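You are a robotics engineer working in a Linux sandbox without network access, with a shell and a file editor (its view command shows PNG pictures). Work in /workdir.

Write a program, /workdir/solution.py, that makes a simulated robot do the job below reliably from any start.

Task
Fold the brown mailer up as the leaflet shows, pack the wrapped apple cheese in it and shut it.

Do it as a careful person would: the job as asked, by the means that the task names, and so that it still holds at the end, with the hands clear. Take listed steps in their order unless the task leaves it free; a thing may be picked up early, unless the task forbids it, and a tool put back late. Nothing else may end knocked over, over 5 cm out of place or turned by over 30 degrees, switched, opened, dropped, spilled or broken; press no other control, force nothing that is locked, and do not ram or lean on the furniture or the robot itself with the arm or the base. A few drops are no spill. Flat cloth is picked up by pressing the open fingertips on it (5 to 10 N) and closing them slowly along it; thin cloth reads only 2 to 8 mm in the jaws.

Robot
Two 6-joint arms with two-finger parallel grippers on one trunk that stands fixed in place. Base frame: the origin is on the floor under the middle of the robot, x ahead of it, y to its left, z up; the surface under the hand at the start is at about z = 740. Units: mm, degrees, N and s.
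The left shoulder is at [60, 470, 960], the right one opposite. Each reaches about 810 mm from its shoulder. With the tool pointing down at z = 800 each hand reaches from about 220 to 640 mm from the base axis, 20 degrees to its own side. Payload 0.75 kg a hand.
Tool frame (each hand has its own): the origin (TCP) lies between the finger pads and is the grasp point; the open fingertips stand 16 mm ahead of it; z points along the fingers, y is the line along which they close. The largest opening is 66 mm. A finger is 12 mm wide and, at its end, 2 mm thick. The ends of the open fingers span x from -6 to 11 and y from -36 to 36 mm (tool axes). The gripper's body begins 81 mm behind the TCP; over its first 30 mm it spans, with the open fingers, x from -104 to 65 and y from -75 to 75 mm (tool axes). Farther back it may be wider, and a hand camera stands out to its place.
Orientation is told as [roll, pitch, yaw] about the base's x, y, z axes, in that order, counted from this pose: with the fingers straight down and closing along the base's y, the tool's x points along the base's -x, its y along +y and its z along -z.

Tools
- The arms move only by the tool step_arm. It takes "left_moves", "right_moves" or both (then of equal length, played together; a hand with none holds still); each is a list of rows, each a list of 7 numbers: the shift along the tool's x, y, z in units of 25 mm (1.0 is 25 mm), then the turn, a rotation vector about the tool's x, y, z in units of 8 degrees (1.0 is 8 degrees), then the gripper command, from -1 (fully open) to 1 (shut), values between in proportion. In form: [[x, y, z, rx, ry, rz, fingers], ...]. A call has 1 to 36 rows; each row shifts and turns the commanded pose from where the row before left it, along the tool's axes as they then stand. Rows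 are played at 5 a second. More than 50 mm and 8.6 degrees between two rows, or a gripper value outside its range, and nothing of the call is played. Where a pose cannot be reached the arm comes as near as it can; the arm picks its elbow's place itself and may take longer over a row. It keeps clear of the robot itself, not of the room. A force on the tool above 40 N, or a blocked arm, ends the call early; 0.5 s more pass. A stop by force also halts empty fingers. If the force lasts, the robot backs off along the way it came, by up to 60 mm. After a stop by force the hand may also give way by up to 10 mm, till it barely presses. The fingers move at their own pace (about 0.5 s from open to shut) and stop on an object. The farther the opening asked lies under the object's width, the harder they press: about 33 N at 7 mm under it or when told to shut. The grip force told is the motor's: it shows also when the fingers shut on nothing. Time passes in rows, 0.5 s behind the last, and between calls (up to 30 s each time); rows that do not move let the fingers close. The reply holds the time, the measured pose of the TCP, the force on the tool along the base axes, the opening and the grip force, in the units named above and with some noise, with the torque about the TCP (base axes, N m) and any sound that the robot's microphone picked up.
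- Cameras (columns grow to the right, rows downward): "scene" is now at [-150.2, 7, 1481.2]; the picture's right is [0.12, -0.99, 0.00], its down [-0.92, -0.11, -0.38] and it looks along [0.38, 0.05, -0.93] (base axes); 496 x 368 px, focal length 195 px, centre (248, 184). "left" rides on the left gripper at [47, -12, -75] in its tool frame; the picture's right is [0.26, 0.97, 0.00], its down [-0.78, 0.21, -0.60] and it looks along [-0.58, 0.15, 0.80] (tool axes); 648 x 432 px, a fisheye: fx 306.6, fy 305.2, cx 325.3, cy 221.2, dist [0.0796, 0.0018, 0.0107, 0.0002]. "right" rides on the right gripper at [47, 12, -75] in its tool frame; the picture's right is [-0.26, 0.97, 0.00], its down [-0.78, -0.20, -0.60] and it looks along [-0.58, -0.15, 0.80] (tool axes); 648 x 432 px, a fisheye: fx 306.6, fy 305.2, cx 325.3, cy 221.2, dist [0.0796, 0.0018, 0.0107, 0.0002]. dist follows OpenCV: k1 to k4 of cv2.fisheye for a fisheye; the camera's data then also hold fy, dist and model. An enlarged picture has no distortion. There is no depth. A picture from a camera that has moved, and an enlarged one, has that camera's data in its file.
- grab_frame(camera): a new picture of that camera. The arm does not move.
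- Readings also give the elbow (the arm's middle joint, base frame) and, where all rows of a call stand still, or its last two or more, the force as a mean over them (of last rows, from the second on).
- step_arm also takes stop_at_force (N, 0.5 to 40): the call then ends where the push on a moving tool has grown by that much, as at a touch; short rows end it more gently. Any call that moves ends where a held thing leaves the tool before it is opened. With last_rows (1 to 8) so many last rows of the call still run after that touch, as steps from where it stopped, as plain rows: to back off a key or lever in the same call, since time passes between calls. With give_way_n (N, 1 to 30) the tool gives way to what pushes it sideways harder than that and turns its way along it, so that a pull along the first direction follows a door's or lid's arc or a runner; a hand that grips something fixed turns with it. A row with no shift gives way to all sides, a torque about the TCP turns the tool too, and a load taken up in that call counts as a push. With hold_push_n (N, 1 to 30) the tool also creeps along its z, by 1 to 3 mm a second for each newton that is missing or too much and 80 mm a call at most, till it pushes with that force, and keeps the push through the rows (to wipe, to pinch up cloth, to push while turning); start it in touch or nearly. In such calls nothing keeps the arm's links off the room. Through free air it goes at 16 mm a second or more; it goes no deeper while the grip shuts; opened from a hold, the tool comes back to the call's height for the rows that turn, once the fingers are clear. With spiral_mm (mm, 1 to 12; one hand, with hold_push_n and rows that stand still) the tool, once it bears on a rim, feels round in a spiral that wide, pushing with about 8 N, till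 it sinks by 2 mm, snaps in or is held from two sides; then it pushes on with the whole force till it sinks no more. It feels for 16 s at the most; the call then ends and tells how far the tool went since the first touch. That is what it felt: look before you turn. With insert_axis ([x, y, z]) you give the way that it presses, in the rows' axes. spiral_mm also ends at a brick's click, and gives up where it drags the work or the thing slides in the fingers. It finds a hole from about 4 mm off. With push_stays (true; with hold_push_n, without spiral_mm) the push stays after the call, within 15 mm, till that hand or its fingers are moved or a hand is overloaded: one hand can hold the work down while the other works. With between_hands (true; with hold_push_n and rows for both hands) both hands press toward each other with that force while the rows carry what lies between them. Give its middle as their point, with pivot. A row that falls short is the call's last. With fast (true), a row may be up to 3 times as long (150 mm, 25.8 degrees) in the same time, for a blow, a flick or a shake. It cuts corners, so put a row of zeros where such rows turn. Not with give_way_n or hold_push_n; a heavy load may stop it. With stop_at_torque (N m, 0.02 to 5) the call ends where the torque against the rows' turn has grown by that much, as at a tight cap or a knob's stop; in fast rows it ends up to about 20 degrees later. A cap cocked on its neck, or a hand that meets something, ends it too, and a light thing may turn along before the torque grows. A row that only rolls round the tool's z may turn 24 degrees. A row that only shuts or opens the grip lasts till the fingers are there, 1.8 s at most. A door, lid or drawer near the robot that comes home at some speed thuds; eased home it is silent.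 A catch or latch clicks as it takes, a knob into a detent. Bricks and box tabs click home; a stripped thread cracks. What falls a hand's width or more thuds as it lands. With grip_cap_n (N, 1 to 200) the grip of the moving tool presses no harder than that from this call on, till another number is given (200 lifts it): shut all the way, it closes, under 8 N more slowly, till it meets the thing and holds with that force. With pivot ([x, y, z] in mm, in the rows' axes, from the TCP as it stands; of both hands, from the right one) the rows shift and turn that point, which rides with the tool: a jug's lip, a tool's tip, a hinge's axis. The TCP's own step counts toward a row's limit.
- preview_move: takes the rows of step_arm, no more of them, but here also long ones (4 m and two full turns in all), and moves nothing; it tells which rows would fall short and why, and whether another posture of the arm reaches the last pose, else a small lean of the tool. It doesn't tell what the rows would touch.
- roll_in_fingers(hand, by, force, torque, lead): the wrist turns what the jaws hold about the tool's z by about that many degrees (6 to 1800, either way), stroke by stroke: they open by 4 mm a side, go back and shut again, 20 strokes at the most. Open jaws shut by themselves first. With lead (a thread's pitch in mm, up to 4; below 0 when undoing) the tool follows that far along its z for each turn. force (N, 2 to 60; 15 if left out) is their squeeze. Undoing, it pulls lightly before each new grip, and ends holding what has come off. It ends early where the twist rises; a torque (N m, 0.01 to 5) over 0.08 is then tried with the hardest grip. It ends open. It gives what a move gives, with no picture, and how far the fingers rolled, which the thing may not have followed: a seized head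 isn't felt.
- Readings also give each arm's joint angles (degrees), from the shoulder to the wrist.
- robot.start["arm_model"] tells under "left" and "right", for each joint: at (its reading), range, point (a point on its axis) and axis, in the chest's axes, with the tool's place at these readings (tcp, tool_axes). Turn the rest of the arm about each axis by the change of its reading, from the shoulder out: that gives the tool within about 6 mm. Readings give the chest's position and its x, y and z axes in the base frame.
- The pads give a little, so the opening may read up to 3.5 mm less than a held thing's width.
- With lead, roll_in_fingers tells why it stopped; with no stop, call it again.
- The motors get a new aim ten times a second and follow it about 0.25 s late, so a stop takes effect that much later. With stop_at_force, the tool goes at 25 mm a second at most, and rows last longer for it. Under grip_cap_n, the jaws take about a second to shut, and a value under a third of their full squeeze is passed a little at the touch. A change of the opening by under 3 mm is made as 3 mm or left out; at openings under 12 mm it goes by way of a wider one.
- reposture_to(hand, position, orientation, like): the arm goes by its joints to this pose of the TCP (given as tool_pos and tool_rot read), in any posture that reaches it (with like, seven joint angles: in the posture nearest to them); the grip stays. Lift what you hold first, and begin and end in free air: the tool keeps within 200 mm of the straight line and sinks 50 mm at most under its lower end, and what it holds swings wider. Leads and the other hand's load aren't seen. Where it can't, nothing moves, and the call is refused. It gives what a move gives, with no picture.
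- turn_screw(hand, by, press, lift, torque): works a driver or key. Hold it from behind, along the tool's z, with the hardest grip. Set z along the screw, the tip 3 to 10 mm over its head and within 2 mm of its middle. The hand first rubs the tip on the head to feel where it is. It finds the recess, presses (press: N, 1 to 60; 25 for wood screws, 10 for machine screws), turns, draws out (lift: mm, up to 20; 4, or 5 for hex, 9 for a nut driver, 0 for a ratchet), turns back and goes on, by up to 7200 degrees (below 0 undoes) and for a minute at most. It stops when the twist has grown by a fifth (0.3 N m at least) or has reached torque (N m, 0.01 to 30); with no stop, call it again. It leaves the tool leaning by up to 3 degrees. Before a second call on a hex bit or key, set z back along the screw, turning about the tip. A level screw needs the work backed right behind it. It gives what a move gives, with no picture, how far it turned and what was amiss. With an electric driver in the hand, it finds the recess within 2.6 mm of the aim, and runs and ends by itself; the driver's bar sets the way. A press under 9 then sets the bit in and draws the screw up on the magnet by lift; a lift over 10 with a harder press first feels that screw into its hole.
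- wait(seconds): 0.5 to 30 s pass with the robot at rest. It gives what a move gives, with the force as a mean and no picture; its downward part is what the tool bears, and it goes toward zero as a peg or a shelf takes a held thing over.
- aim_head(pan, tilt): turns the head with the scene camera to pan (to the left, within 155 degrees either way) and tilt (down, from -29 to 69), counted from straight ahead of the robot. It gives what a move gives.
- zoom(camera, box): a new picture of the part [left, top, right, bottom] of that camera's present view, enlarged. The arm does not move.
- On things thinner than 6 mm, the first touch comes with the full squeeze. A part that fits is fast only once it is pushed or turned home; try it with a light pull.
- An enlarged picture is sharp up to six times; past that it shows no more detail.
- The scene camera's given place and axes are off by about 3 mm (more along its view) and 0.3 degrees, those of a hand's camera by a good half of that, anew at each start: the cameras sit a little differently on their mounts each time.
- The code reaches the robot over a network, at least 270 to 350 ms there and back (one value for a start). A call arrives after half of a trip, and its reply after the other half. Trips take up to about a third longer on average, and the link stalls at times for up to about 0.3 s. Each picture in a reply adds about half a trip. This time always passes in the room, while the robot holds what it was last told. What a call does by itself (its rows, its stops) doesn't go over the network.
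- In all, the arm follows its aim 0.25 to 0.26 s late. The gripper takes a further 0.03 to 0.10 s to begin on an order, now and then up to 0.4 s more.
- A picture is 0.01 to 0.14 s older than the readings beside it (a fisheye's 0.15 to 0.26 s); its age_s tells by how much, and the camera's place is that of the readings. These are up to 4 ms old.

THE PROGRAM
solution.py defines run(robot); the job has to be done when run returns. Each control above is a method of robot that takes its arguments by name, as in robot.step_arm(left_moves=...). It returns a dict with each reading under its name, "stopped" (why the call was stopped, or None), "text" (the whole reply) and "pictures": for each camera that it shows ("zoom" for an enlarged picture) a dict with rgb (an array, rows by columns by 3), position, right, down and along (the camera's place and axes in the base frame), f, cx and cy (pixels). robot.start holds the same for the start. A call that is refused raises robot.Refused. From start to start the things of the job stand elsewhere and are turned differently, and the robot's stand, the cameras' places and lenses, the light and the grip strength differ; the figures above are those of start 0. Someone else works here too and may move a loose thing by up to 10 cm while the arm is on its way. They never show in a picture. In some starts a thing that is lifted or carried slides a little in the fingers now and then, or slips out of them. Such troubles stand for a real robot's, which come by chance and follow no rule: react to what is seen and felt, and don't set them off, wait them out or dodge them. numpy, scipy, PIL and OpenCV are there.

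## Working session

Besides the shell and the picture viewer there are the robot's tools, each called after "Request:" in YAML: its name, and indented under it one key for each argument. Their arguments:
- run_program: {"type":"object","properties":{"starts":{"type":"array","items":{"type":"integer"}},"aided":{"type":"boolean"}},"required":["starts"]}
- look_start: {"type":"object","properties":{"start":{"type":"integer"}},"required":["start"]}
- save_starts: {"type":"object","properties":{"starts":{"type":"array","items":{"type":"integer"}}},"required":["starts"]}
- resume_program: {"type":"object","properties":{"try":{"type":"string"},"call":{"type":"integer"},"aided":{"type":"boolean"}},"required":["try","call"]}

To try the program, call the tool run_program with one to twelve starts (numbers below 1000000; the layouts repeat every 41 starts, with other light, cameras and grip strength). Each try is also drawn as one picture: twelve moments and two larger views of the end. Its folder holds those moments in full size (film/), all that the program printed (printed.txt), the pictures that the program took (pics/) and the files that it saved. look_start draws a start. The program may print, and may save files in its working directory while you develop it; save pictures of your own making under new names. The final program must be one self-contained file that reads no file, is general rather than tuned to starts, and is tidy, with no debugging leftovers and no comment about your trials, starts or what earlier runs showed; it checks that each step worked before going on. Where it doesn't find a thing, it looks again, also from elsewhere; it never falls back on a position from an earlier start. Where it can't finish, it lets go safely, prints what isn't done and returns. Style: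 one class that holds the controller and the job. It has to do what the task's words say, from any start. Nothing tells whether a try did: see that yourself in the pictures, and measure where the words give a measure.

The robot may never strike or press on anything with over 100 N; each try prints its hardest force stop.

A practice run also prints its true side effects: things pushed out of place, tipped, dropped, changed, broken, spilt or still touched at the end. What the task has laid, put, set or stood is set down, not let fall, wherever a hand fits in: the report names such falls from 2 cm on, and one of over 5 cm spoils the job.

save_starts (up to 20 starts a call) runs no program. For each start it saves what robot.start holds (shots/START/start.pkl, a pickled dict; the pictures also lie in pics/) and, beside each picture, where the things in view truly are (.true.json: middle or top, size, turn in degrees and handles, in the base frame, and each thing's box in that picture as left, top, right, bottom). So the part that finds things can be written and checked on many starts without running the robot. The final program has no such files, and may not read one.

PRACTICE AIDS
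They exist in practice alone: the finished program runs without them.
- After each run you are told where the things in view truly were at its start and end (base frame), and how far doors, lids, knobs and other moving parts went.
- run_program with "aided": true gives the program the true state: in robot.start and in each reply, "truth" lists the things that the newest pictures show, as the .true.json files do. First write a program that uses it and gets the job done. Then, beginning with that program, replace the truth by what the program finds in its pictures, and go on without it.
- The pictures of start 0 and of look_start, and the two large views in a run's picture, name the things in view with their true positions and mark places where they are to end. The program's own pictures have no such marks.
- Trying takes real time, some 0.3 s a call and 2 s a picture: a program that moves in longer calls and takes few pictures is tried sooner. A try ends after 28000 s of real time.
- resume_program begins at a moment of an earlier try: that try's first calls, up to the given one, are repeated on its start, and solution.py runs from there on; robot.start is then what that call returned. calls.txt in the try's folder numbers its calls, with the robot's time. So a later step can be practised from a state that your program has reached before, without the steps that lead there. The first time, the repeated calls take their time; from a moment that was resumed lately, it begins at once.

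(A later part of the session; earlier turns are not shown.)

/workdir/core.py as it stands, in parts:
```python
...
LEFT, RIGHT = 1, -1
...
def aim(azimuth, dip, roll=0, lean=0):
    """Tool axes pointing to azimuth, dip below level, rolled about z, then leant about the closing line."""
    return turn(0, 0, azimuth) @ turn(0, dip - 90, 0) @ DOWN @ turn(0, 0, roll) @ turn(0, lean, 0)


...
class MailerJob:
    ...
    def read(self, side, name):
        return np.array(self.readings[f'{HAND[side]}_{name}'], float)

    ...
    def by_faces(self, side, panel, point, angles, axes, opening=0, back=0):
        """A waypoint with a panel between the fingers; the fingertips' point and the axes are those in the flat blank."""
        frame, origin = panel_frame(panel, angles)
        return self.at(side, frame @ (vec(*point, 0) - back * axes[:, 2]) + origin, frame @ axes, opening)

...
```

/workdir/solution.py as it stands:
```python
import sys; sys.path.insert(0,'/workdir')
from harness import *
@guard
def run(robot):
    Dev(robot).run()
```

```bash
cd /workdir && sed -n 960,1355p core.py
```

```text
        self.move({side: [{**self.behind_lid(side, first + 5, 190), 'free': True}, self.behind_lid(side, first, 160)]}, pace=40)
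        self.move({side: [self.behind_lid(side, first, 112), self.behind_lid(side, first + 10)]}, pace=12)
        self.swing(side, lambda angle: self.behind_lid(side, angle), first + 10, peak, last, push, dwell)
        self.move({side: [self.behind_lid(side, last - 16), self.behind_lid(side, last - 16, 180)]})
        self.stand_by(side)

    def note_peak(self, side=LEFT): pass

    def raise_back_wall(self):
        """Takes the left back ear by its faces and lifts the back wall by it."""
        def grip(wall, opening=0, back=0):
            angles = {'back': wall, 'left back ear': np.interp(wall, (20, 90), (39, 18))}
            return self.by_faces(LEFT, 'left back ear', (97, 122), angles, aim(-121, 0, -90), opening, back)

        def under(*point):
            return self.at(LEFT, point, aim(-115, 30, -90), OPEN, 1)

        self.hold(RIGHT, (-24, 20), 52, 50)
        self.move({LEFT: [{**under(114, 175, 45), 'free': True}, under(112, 166, 9)]}, pace=35)
        self.settle(LEFT)
        self.move({LEFT: [under(106, 148, 8), under(97, 122, 8), grip(0, 8)]}, pace=8)
        self.note_peak(LEFT)
        self.squeeze([LEFT], 0)
        self.note_peak(LEFT)
        self.move({LEFT: [grip(wall) for wall in np.linspace(0, 90, 12)]}, pace=12, rest=20)
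        self.note_peak(LEFT)
        self.move({LEFT: [grip(wall) for wall in np.linspace(90, 48, 6)]}, pace=14)
        self.squeeze([LEFT], 20)
        self.move({LEFT: [grip(48, 20, 60)]})
        self.stand_by(LEFT)
        self.let_go(RIGHT)

    def overbend_back_wall(self):
        self.hold(RIGHT, (-12, 152), 46, 62, 24)
        self.swing_back_wall(LEFT, 156, 88, 6, 20)
        self.let_go(RIGHT)

    def behind_front_wall(self, angle, inset=66):
        axes = aim(np.interp(angle, (30, 80), (-78, -84)), np.interp(angle, (30, 85), (26, 47)), -90)
        goal = self.against(LEFT, 'front', (-112, inset), {'front': angle}, axes, np.interp(angle, (40, 90), (OPEN, 20)), 1)
        return {**goal, 'point': goal['point'] + vec(0, 0, max(TABLE + 6 - goal['tip'][2], 0))}

    def overbend_front_wall(self):
        self.hold(RIGHT, (37, -5), 50, 22)
        first = self.angle('front') - 12
        self.move({LEFT: [{**self.behind_front_wall(first + 25, 200), 'free': True}, self.behind_front_wall(first, 165)]}, pace=40)
        self.settle(LEFT)
        self.move({LEFT: [self.behind_front_wall(first, 115), self.behind_front_wall(first + 18)]}, pace=12)
        self.swing(LEFT, self.behind_front_wall, first + 18, 166, 84, 8, 20)
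        self.move({LEFT: [self.behind_front_wall(68), self.behind_front_wall(60, 180)]})
        self.stand_by(LEFT)
        self.let_go(RIGHT)

    def shift_mailer(self, place):
        """Draws the part-folded mailer to a place, by its flat side walls or by the tops of standing ones."""
        points, axes = {}, self.sliding_axes(HAND)
        for side in HAND:
            if self.wall_stands(side):
                points[side], axes[side] = self.hold_on_wall(side, 12), WALL_TOP_AXES
            else:
                ahead = np.clip(300 - self.mailer['x'] + 2.3 * side * self.mailer['heading'], 0, 30)
                point = ahead, 132 if self.angle('outer', side) < 10 else 70
                self.move({side: [self.at(side, (*point, 110), axes[side], free=True), self.at(side, (*point, 28), axes[side])]}, pace=40)
                points.update(self.press({side: point}, axes, 10))
        self.slide(points, axes, [place])
        self.stand_by()

    def swing(self, side, pose, first, peak, last, push, dwell=1.5):
        """Bends a panel: the hand follows pose(angle) up to the peak, pushing ever harder, and eases back."""
        def stroke(start, end):
            way = []
            for angle in np.linspace(start, end, 2 + int(abs(end - start) / 8)):
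                goal, ahead = pose(angle), pose(angle + 1)['tip']
                force = push * np.clip((angle - min(first, last) if end > start else angle - last) / (peak - last), 0, 1)
                way.append({**goal, 'force': force * (ahead - goal['tip']) / np.linalg.norm(ahead - goal['tip'])})
            return way

        self.move({side: stroke(first, peak)}, pace=12)
        self.call('wait', seconds=dwell)
        self.note_peak(side)
        self.move({side: stroke(peak, last)}, pace=16)

    def against(self, side, panel, point, angles, axes, opening=0, finger=0, gap=0):
        """A waypoint that lays a fingertip on the outer face of a panel, at a point of the flat blank."""
        middle = spot(panel, (*point, 0), angles)
        normal = spot(panel, (*point, -1), angles) - middle
        return self.at(side, middle + normal * (HALF + gap + abs(normal @ axes) @ (6, 1.5, 0)), axes, opening, finger)

    def behind_ear(self, side, wall, angle, gap=0):
        ear, end = f'left {wall} ear', 1 if wall == 'back' else -1
        azimuth = np.interp(angle, (0, 70, 150), (-108, -82, -64)) if wall == 'back' else -75
        angles = {wall: np.interp(angle, (0, 40, 135), (self.angle(wall), 90, 84 if wall == 'back' else 98)), ear: angle}
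        return self.against(side, ear, (end * 78, 137), angles, aim(azimuth, np.interp(angle, (20, 75), (39, 45)), -90), gap=gap)

    def fold_ear(self, side, wall):
        first = self.angle(f'{wall} ear', side)
        start = self.behind_ear(side, wall, first, 22)
        self.move({side: [{**start, 'point': start['point'] - 65 * start['axes'][:, 2], 'free': True}, start]}, pace=35)
        self.swing(side, lambda angle: self.behind_ear(side, wall, angle), first - 12, 156 if wall == 'back' else 132, 70, 3, 3)
        self.move({side: [self.at(side, (0, 175, 60), aim(-85, 45, -90))]})

    def fold_ears(self, side):
        self.hold(-side, (-8, 112), 54, 50)
        for wall in ('back', 'front'):
            if self.angle(f'{wall} ear', side) < 68:
                self.fold_ear(side, wall)
        self.stand_by(side)
        self.let_go(-side)

    def under_side_wall(self, side, angle, gap=0):
        angles = {'left outer': angle, 'left inner': self.angle('inner', side) + angle / 8}
        return self.against(side, 'left inner', (-10, 212), angles, aim(-90, 30 + angle / 15, -90), OPEN, 1, gap)

    def raise_side_wall(self, side):
        first = self.angle('outer', side)
        if first < 8:
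            way = [self.at(side, point, aim(-90, 30, -90), OPEN, 1) for point in ((-10, 250, 40), (-10, 245, 8))]
        else:
            way = [self.under_side_wall(side, first, gap) for gap in (30, 12)]
        self.move({side: [{**way[0], 'free': True}, way[1]]}, pace=35)
        self.settle(side)
        self.swing(side, lambda angle: self.under_side_wall(side, angle), first - 2, 90, 36, 2)

    def crease_wall_top(self, side):
        """Takes the side wall by its faces down to its top crease and overbends that crease."""
        def grip(outer, dip, opening=0, back=0, press=0):
            axes = aim(-90, dip, 90)
            point = spot('left outer', (-16, 161.4, 0), {'left outer': outer}) - back * axes[:, 2]
            return self.at(side, point, axes, opening, force=(0, 0, -press))

        self.move({side: [self.at(side, (-16, 235, 125), aim(-90, 45, -90), OPEN), {**grip(42, 76, 56, 90), 'free': True}]}, pace=40)
        self.move({side: [grip(46, 76, 56, 12)]})
        self.settle(side)
        self.move({side: [grip(46, 76, 50, -1.5), grip(46, 76, 14, -1.5)]}, pace=10, rest=2)
        self.squeeze([side], 0)
        self.note_peak(side)
        self.move({side: [grip(36, 90, 0, -1), grip(20, 108, 0, 0, 2), grip(10, 122, 0, 0, 4)]}, pace=12, rest=12)
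        self.note_peak(side)
        self.move({side: [grip(38, 110, 0, 3)]}, pace=12)
        self.squeeze([side], 24)
        self.move({side: [grip(38, 110, 24, 100), self.at(side, (-16, 215, 150), aim(-90, 80, 90), 24)]}, pace=35)

    def over_side_wall(self, side, outer, rolled, gap=0):
        """The upper fingertip on the inner wall, the lower one backing the outer wall."""
        top = np.interp(rolled, (20, 75, 130, 180), (0, 55, 85, 90))
        dip = np.interp(outer + rolled, (150, 185, 220, 239, 246, 254, 269), (37, 60, 77, 88, 95, 95, 91))
        angles = {'left outer': outer, 'left top': top, 'left inner': rolled - top}
        axes = aim(-90, dip, -90, WALL_LEAN)
        point = WALL_GRIP, np.interp(outer + rolled, (105, 158, 195), (197, 206, 215))
        behind = spot('left outer', (0, 120, -3), angles)
        normal = behind - spot('left outer', (0, 120, -2), angles)
        opening = (behind - spot('left inner', (*point, -2.5), angles)) @ normal / (axes[:, 1] @ normal)
        opening += np.interp(outer, (65, 82), (25, 0))
        return self.against(side, 'left inner', point, angles, axes, np.clip(opening, 0, OPEN), -1, gap)

    def astride(self, side, height, opening, press=0):
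        return self.at(side, (WALL_GRIP, 93, height), aim(-90, 90, -90, WALL_LEAN), opening, force=(0, 0, -press))

    def roll_side_wall(self, side):
        def roll(first, last):
            self.move({side: [self.over_side_wall(side, np.interp(angle, (90, 150), (84, 89)), angle)
                              for angle in np.linspace(first, last, 2 + int((last - first) / 7))]}, pace=10)
            self.note_peak(side)

        outer, rolled = self.angle('outer', side), self.angle('top', side) + self.angle('inner', side)
        start = self.over_side_wall(side, outer, rolled, 30)
        self.move({side: [{**start, 'point': start['point'] + vec(0, 30 * side, 55), 'free': True}, start]}, pace=35)
        self.move({side: [self.over_side_wall(side, angle, rolled, gap)
                          for angle, gap in zip(np.linspace(outer, 84, 7), (4, 3, 2, 1, 0, 0, 0))]}, pace=14)
        roll(rolled, 130)
        self.leave_inside(-side)
        roll(130, 172)

    def latch_side_wall(self, side):
        """Squeezes the wall shut low down, then rubs its inner half down so that the tabs go into their slots."""
        self.move({side: [self.astride(side, 22, 32), self.astride(side, 12, 32)]}, pace=8)
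        self.settle(side)
        self.squeeze([side], 0, 200)
        self.note_peak(side)
        self.squeeze([side], 0, 10)
        self.move({side: [self.astride(side, 9, 0, 17)]}, rest=3)
        self.move({side: [self.astride(side, 12, 0)]})
        self.squeeze([side], 24)
        self.note_peak(side)
        self.lift(side, height=90)

    def leave_inside(self, side):
        self.lift(side, height=3)
        self.move({side: [self.at(side, point, aim(-90, 77, 90)) for point in ((-17, 50, 85), (-17, 170, 110))]}, pace=35)

    def fold_side_wall(self, side):
        """Stands a side wall up, rolls it over the ears and latches it, from wherever an earlier attempt left it."""
        if self.angle('outer', side) < 80 or self.rolled(side) < 160:
            self.hold_inside(-side)
            if self.angle('top', side) < 30:
                self.raise_side_wall(side)
                self.crease_wall_top(side)
                self.look()
                if self.angle('top', side) < 30:
                    raise Stopped('the top of the wall is not creased')
            self.roll_side_wall(side)
        else:
            self.move({side: [{**self.astride(side, 130, 36), 'free': True}, self.astride(side, 70, 36)]}, pace=35)
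        self.latch_side_wall(side)
        self.stand_by()

    def hold_inside(self, side):
        axes = aim(-90, 77, 90)
        self.move({side: [self.at(side, (-14, 120, 120), axes, free=True), self.at(side, (-17, 32, 85), axes)]}, pace=40)
        self.press({side: (-17, 32)}, {side: axes}, 18)

    # ------------------------------------------------------------ packing and shutting

    def pack_cheese(self):
        """Carries the cheese low to the box, lifts it over the side wall and sets it down inside."""
        grip = self.grasp_cheese()
        level = turn(0, 0, -90) @ grip
        tilted = turn(0, -9, 0) @ level

        def holding(x, y, height, axes):
            return self.at(RIGHT, (x, y, CHEESE_HOLD + height), axes, force=(0, 0, 2.5))

        self.move({RIGHT: [self.at(RIGHT, (0, 0, CHEESE_HOLD + 14), grip, force=(0, 0, 2.5), place=self.cheese),
                           holding(-14, 215, 14, level)]}, pace=20, carrying=True)
        self.move({RIGHT: [holding(-14, 200, 88, tilted), holding(-14, 0, 88, tilted), holding(-1, 0, 60, tilted),
                           holding(0, 0, 20, tilted)]}, pace=20, carrying=True)
        self.note_peak(RIGHT)
        self.move({RIGHT: [self.at(RIGHT, (0, 0, CHEESE_HOLD + 3), tilted)]}, pace=5, rest=2)
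        self.note_peak(RIGHT)
        self.squeeze([RIGHT], 63, GENTLE)
        self.move({RIGHT: [self.at(RIGHT, point, tilted, 63) for point in ((-4, 0, 45), (-16, 0, 100), (-16, 190, 125))]})
        self.squeeze([RIGHT], OPEN)
        self.stand_by(RIGHT)
        self.packed = True

    def by_faces(self, side, panel, point, angles, axes, opening=0, back=0):
        """A waypoint with a panel between the fingers; the fingertips' point and the axes are those in the flat blank."""
        frame, origin = panel_frame(panel, angles)
        return self.at(side, frame @ (vec(*point, 0) - back * axes[:, 2]) + origin, frame @ axes, opening)

    def fold_wings(self):
        """Takes a wing in each hand, turns both in and leads them into the box, which half shuts the lid."""
        def both(lid, share, opening=0, back=0):
            return {side: [self.by_faces(side, 'left wing', (205, 121), {'back': self.angle('back'), 'lid': one, 'left wing': (
                part * 90 + (1 - part) * self.angle('wing', side))}, aim(-170, 0, -90), opening, back)
                for one, part in np.broadcast(lid, share)] for side in HAND}

        lid = self.angle('lid')
        self.move({side: [{**way[0], 'free': True}] for side, way in both(lid, 0, 40, 75).items()}, pace=35)
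        self.move(both(lid, 0, 40, 36))
        self.settle(*HAND)
        self.move(both(lid, 0, 40), pace=14)
        self.squeeze(HAND, 0)
        self.note_peak(LEFT)
        self.move(both(np.linspace(lid, min(lid, 8), 10), np.linspace(0, 1, 10)), pace=12)
        self.move(both(np.linspace(min(lid, 8), 61, 12), 1), pace=10, rest=10)
        self.note_peak(LEFT)
        self.squeeze(HAND, 16)
        self.move(both(60, 0.98, 16, 48), pace=14)
        self.move({side: [self.at(side, (-70, 170, 110), aim(0, 40), 16), self.at(side, (-50, 210, 130), aim(0, 70), 16)]
                   for side in HAND}, pace=35)
        self.stand_by()

    def crease_tuck(self):
        """Takes the tuck flap by its faces, from the side, and bends it down."""
        def grip(lid, tuck, opening=0, back=0):
            angles = {'back': self.angle('back'), 'lid': lid, 'tuck': tuck}
            return self.by_faces(LEFT, 'tuck', (280, 67), angles, aim(-90, 0, 90), opening, back)

        first = self.angle('lid'), self.angle('tuck')
        self.move({LEFT: [{**grip(*first, 40, 110), 'free': True}, grip(*first, 40, 40)]}, pace=35)
        self.settle(LEFT)
        self.move({LEFT: [grip(*first, 40)]}, pace=14)
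        self.squeeze([LEFT], 0)
        self.note_peak(LEFT)
        self.move({LEFT: [grip(*angles) for angles in np.linspace(first, (42, 94), 10)]}, pace=12, rest=12)
        self.note_peak(LEFT)
        self.move({LEFT: [grip(*angles) for angles in np.linspace((42, 94), (36, 52), 5)]}, pace=12)
        self.squeeze([LEFT], 16)
        self.move({LEFT: [grip(36, 52, 16, 70)]})

    def over_lid(self, lid, tuck, gap=0, press=0):
        """One fingertip on the lid and the other on the tuck flap, astride their crease."""
        angles = {'back': self.angle('back'), 'lid': lid, 'tuck': tuck}
        upper = spot('lid', (226, 32, -HALF - 4 - gap), angles)
        lower = spot('tuck', (np.interp(lid, (56, 70), (283, 272)), 32, -HALF - 5 - gap), angles)
        span = upper - lower
        axes = turn(0, -np.degrees(np.arctan2(span[2], span[0])), 0) @ aim(-90, 30, 180)
        return self.at(LEFT, (upper + lower) / 2, turn(0, 0, -8) @ axes, min(np.linalg.norm(span), OPEN),
                       force=(np.interp(tuck, (60, 115), (0, 3)), 0, -press))

    def hold_on_wall(self, side, force):
        """Holds the box down with shut fingertips on top of its side wall; tells where they stand."""
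        def on_wall(inset, height, press=0):
            return self.at(side, (-5, inset, height), WALL_TOP_AXES, force=(0, 0, -press))

        self.move({side: [{**on_wall(135, 105), 'free': True}]}, pace=35)
        for inset in (93.5, 91):
            self.move({side: [on_wall(inset + 8, 84), on_wall(inset, 75)]}, pace=14)
            self.settle(side, within=1.2)
            self.move({side: [on_wall(inset, 68, 6), on_wall(inset, 68, force)]}, pace=4)
            if self.fingertip(side)[2] > 61:
                return self.fingertip(side)
        raise Stopped('the box is not held')

    def shut_lid(self):
        """Bends the tuck flap in behind the front wall and presses the lid home."""
        def follow(start, end, press, **options):
            self.move({LEFT: [self.over_lid(*angles, press=press) for angles in np.linspace(start, end, 6)]}, pace=8, **options)
            self.note_crease([RIGHT], 0)
            self.note_peak(LEFT)

        lid, tuck = self.angle('lid'), self.angle('tuck')
        start = self.over_lid(lid, tuck, 12) if lid < 62 else self.over_lid(77, 0, 16)
        self.hold_on_wall(RIGHT, 17)
        self.move({LEFT: [{**start, 'point': start['point'] - 50 * start['axes'][:, 2], 'free': True}, start]}, pace=35)
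        self.settle(LEFT)
        if lid < 62:
            follow((lid, tuck), (54, 60), 0)
            follow((54, 60), (54, 121), 1)
            follow((54, 121), (70, 120), 3)
            follow((70, 90), (77, 0), 5)
        follow((77, 0), (93, 0), 9, rest=10)
        self.lift(*HAND, height=50)
        self.stand_by()

    # ------------------------------------------------------------ the order of the work

    def rolled(self, side):
        return self.angle('top', side) + self.angle('inner', side)

    def wall_stands(self, side):
        return self.angle('outer', side) > 84 and self.rolled(side) > 176

    def out_of_place(self, place):
        off = self.mailer['x'] - place['x'], self.mailer['y'] - place['y'], self.mailer['heading']
        return not -12 < off[0] < 20 or abs(off[1]) > 24 or abs(off[2]) > 7

    def next_step(self):
        """The step that is due, judged by what was last seen, with its arguments; None once the job is done."""
        angle, open_sides = self.angle, [side for side in (RIGHT, LEFT) if not self.wall_stands(side)]
        if not self.waiting:
            return 'get_ready',
        if not self.packed and self.cheese['x'] < 545 and distance(self.cheese, self.waiting) > 35:
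            return 'clear_cheese',
        if not self.work_place:
            return ('place_blank',) if self.out_of_place(FLAT_PLACE) else ('calibrate',)
        place = FLAT_PLACE if angle('back') < 24 else self.work_place
        if self.out_of_place(place):
            return 'shift_mailer', place
        for side in open_sides:
            if angle('outer', side) + self.rolled(side) < 9:
                return 'crease_inner_wall', side
        if angle('back') < 24:
            return ('raise_back_wall',) if angle('back ear', LEFT) > 10 else ('crease_back_ear',)
        if len(open_sides) == 2 and angle('front') < 74:
            return ('overbend_front_wall',) if angle('front') > 11 else ('crease_front_wall',)
        if len(open_sides) == 2 and angle('back') < 70:
            return 'overbend_back_wall',
        for side in open_sides[::-1]:
            if angle('outer', side) < 10 and min(angle('front ear', side), angle('back ear', side)) < 68:
                return 'fold_ears', side
        if open_sides:
            return 'fold_side_wall', open_sides[0]
        if not self.packed:
            return 'pack_cheese',
        if min(angle('wing', side) for side in HAND) < 75:
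            return 'fold_wings',
        if angle('tuck') < (32 if angle('lid') < 62 else 72):
            return 'crease_tuck',
        return ('shut_lid',) if angle('back') + angle('lid') < 177 else None

    def do(self, name, *arguments):
        """Does one step, comes clear if it is cut short, and looks at what it has left."""
        try:
            getattr(self, name)(*arguments)
        except Stopped as problem:
            print(f"{name.replace('_', ' ')} was cut short: {problem}")
            self.recover()
        if self.work_place:
            self.look()

    def run(self):
        attempts = Counter()
        try:
            while step := self.next_step():
                attempts[str(step)] += 1
                if attempts[str(step)] > (8 if step[0] == 'shift_mailer' else 4):
                    raise Stopped('it failed again and again')
                self.do(*step)
        except Stopped as problem:
            with suppress(Stopped):
                self.recover()
            print(f"Not done: {step[0].replace('_', ' ')} and all that follows it ({problem}).")
        else:
            print('The mailer is folded and shut, with the cheese in it.')
```

```bash
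cd /workdir && python3 - <<'E'
s=open('core.py').read()
s=s.replace("np.interp(wall, (20, 90), (39, 18))}\n            return self.by_faces(LEFT, 'left back ear', (97, 122), angles, aim(-121, 0, -90), opening, back)","np.interp(wall, (20, 90), (39, 8))}\n            return self.by_faces(LEFT, 'left back ear', (97, 122), angles, aim(-128, 0, -90), opening, back)")
open('core.py','w').write(s)
E
grep -n "aim(-128" core.py; cat dr.py; python3 dr.py 304 2>&1 | tail -40
```

```text
972:            return self.by_faces(LEFT, 'left back ear', (97, 122), angles, aim(-128, 0, -90), opening, back)
"""dry run of solution.py with clearance report per step; EFFECT gives the angles that each step leaves"""
import sys,dry,harness
from dry import *
import col
EFFECT={'crease_inner_wall':{'{} inner':20},'crease_back_ear':{'left back ear':18},'raise_back_wall':{'back':40},'crease_front_wall':{'front':20},'overbend_front_wall':{'front':80},'overbend_back_wall':{'back':80,'lid':5},
'fold_ears':{'{} front ear':82,'{} back ear':82},'raise_side_wall':{'{} outer':45},'prep':{'{} outer':45},'crease_wall_top':{'{} outer':30,'{} top':55},'roll_side_wall':{'{} outer':90,'{} top':90,'{} inner':90,'{} front ear':90,'{} back ear':90,'front':86,'back':86},'fold_side_wall':{'{} outer':90,'{} top':81,'{} inner':99,'{} front ear':90,'{} back ear':90,'front':88,'back':88},'fold_wings':{'left wing':87,'right wing':87,'lid':32},'crease_tuck':{'tuck':50},'shut_lid':{'lid':91,'tuck':89}}
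d=Dry(39); d.real=d.mailer={'x':float(sys.argv[1]) if len(sys.argv)>1 else 330.,'y':35. if float(sys.argv[1])<340 else 0.,'heading':0.}
if len(sys.argv)>2: d.mailer.update(eval(sys.argv[2]))
for s in HAND:
    w=d.at(s,*STANDBY); d.joints[s]=d.joints_for(s,w['point'],w['axes']); d.command[s]=arm_chain(s,d.joints[s])[:2]
d.cheese=d.realcheese=d.waiting={'x':590,'y':-330,'heading':0}; d.sync()
for h in HAND.values(): d.readings[h+'_grip_force']=0
d.look=lambda *a:d.mailer.update({f'{HAND[d.arg[0]]} outer':30,f'{HAND[d.arg[0]]} top':56}) if d.label=='fold_side_wall' else None; d.note_peak=d.note_crease=lambda *a:None
rd=d.read; d.read=lambda s,n:np.array(60.) if n=='width' and d.opening[s]==0 and d.label.startswith(('crease_i','crease_f','crease_w'+'i','pack')) else rd(s,n)
REC=[]
_pf=core.panel_frame
def pf(panel,angles):
    a,o=_pf(panel,angles); LAST.clear(); LAST.update({k:float(v) for k,v in angles.items()}); return a,o
LAST={}; core.panel_frame=pf
_at=d.at
def at(side,*a,**k):
    w=_at(side,*a,**k); REC.append((side,w['point'],w['axes'],dict(LAST))); return w
d.at=at
def st_angles(name,st,m):
    p,R=arm_chain(LEFT,st[LEFT][0])[:2]
    r=min((r for r in REC if r[0]==LEFT),key=lambda r:np.linalg.norm(r[1]-p)+np.linalg.norm(turn_of(r[2].T@R)))[3]
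    if 'left wing' in r: r={**r,'right wing':r['left wing']}
    return r
def step(name,*a):
    REC.clear(); LAST.clear(); d.path=[]; d.label=name; d.arg=a; getattr(d,name)(*a); W={}
    for i,(l,st,m,c) in enumerate(d.path):
        if i%2: continue
        if name in('fold_wings','fold_ears','overbend_front_wall','overbend_back_wall','shut_lid','crease_tuck','raise_back_wall'): m={**m,**st_angles(name,st,m)}
        for k,v in col.clear({s:(*arm_chain(s,q)[:2],60 if w==0 and name.startswith(('crease_i','crease_f','crease_b','pack')) else w) for s,(q,w) in st.items()},m,4).items(): W.setdefault(k,[]).append((v,i))
    q=np.array([[p[1][s][0] for s in HAND] for p in d.path])
    print(name,a if name!='shift_mailer' else '',len(q),'rows q5min',q[:,:,4].min(0).round(),'|q4,q6|max',abs(q[:,:,3::2]).max((0,1)).round(),'; '.join(f'{a}/{b} {min(v)[0]:.0f}@{v[0][1]}-{v[-1][1]}' for (a,b),v in W.items() if 'fin' not in a or b in('plate','table') or b[1]=='.'))
    d.mailer={**d.mailer,**{k.format(HAND[a[0]] if a and name!='shift_mailer' else ''):v for k,v in EFFECT.get(name,{}).items()}}; d.real=d.mailer
d.work_place={'x':float(sys.argv[3]) if len(sys.argv)>3 else 397.,'y':0.,'heading':0.}; d.do=step; core.print=print
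d.run()
crease_inner_wall (-1,) 59 rows q5min [45. 37.] |q4,q6|max [45. 67.] 
crease_inner_wall (1,) 58 rows q5min [31. 39.] |q4,q6|max [45. 68.] 
crease_back_ear () 43 rows q5min [38. 39.] |q4,q6|max [45. 56.] 
raise_back_wall () 117 rows q5min [42. 19.] |q4,q6|max [107. 154.] l.rail/table -1@46-48
shift_mailer  62 rows q5min [26. 34.] |q4,q6|max [45. 62.] l.d405/left wing 3@48-48
crease_front_wall () 72 rows q5min [47. 49.] |q4,q6|max [40. 51.] 
overbend_front_wall () 116 rows q5min [24. 35.] |q4,q6|max [147.  91.] 
overbend_back_wall () 125 rows q5min [49. 38.] |q4,q6|max [ 87. 138.] r.d405/right wing 2@76-76
fold_ears (1,) 143 rows q5min [17. 31.] |q4,q6|max [140. 113.] l.d405/left wing -0@54-56; l.rail/left inner 3@94-94
fold_ears (-1,) 147 rows q5min [31. 17.] |q4,q6|max [140. 113.] r.d405/right wing 0@60-60; r.rail/right inner 3@98-98
fold_side_wall (-1,) 279 rows q5min [46. 20.] |q4,q6|max [111. 151.] r.rail/right inner 1@234-244
fold_side_wall (1,) 279 rows q5min [20. 46.] |q4,q6|max [111. 151.] l.d405/left wing -1@204-248; l.d405/lid -1@210-248; l.rail/left inner 1@234-244; l.d405/tuck -1@248-250
hand 99 0.0
pack_cheese () 88 rows q5min [49. 37.] |q4,q6|max [40. 67.] r.rail/lid -1@48-60; r.rail/tuck 0@48-50
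fold_wings () 85 rows q5min [39. 39.] |q4,q6|max [ 92. 146.] 
crease_tuck () 55 rows q5min [51. 49.] |q4,q6|max [120. 115.] 
shut_lid () 114 rows q5min [41. 35.] |q4,q6|max [144.  98.] 
The mailer is folded and shut, with the cheese in it.
```

```bash
cd /workdir; cat l.sh e.sh t.py sheet.py; nproc; free -g; ls runs/*/look*.pkl | wc -l
```

```text
# usage: sh l.sh RUN(prefix or -) [from-regex] [to-regex] [cols] [hide]
n=$1; [ "$n" = - ] && n=$(ls -d runs/*/ | tail -1 | cut -c6-8)
for r in runs/${n}*; do echo "#### $r"; grep -v '^ *[~^]*$' $r/log.txt | grep -v "File \|^ *self\.\|plans =\|try: f\|raceback\|getattr" | sed -n "/${2:-.}/,/${3:-NEVER}/p" | sed "s/ ear/E/g; s/: /=/g; s/, / /g; s/front/f/g; s/back/b/g; s/inner/in/g; s/outer/out/g; s/lid wing/W/g; s/ flap//g; s/  */ /g; s/ tip / /; s/\[ /[/g; s/ \]/]/g; s/the force on the tool passed its limit/FORCE/; s/(the readings.*//; s/; the commanded.*//" | sed -E "${5:+s/[LR](out|in|top|fE|bE)=-?[0-9]+ ?//g}" | cut -c1-${4:-150}; done
# tail of logs without traceback noise
n=$(ls -d runs/*/ | tail -1 | cut -c6-8)
for r in runs/${n}_*; do echo "## $r"; grep -v '^ *[~^]*$' $r/log.txt | grep -v "File \|^ *self\.\|plans =\|try: f\|raceback\|getattr" | sed 's/  */ /g' | cut -c1-${2:-150} | tail -${1:-7}; done
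from core import *
from PIL import Image
import json,pickle
np.set_printoptions(precision=3,suppress=True,linewidth=200)
def load(f):
    p=json.load(open(f+'.json')); p['rgb']=np.array(Image.open(f+'.png').convert('RGB')); return p
if __name__=='__main__':
  v=make_view(load('runs/059_start0/pics/019_right'))
  for n,(x,y) in dict(tabL=(130,80),tabR=(450,60),tabB=(330,280),ch=(250,60),card=(643,130)).items(): print(n,v['rgb'][y,x],v['redness'][y,x])
  S={}
  for n in range(46):
    st=pickle.load(open(f'shots/{n}/start.pkl','rb'))
    for c in('scene','left','right'):
        v=make_view(st['pictures'][c]); r=v['redness']; g=v['rgb']
        y=(g[...,1]-g[...,2])/(g[...,1]+g[...,2])
        m=(r<0)&(v['light']>45)&(y>0)
        h,e=np.histogram(r[m],np.arange(-.2,0.001,.005)); S.setdefault(c,[]).append(e[h.argmax()])
  for c in S: print(c,np.percentile(S[c],[0,5,25,50,75,95,100]))
import sys,glob,os
from PIL import Image,ImageDraw
# usage: sheet.py run pattern cols [scale] [first:last]
run=sorted(glob.glob(f'runs/{sys.argv[1]}*'))[-1] if sys.argv[1]!='-' else sorted(glob.glob('runs/*'),key=os.path.getmtime)[-1]
f=sorted(set(sum([glob.glob(f'{run}/pics/*{p}*.png') for p in sys.argv[2].split(',')],[])))
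cols=int(sys.argv[3]);sc=float(sys.argv[4]) if len(sys.argv)>4 else 1
if len(sys.argv)>5: f=eval(f'f[{sys.argv[5]}]')
w,h=int(496*sc),int(368*sc)
W=Image.new('RGB',(w*cols,h*((len(f)+cols-1)//cols)))
for i,x in enumerate(f):
    m=Image.open(x).convert('RGB');k=min(w/m.width,h/m.height);m=m.resize((int(m.width*k),int(m.height*k)),Image.LANCZOS)
    ImageDraw.Draw(m).text((2,2),os.path.basename(x)[:-4],fill=(255,255,0));W.paste(m,((i%cols)*w,(i//cols)*h))
W.save('pics/a.png');print(run,len(f))
2
               total        used        free      shared  buff/cache   available
Mem:               3           0           3           0           0           3
Swap:              0           0           0
105
```

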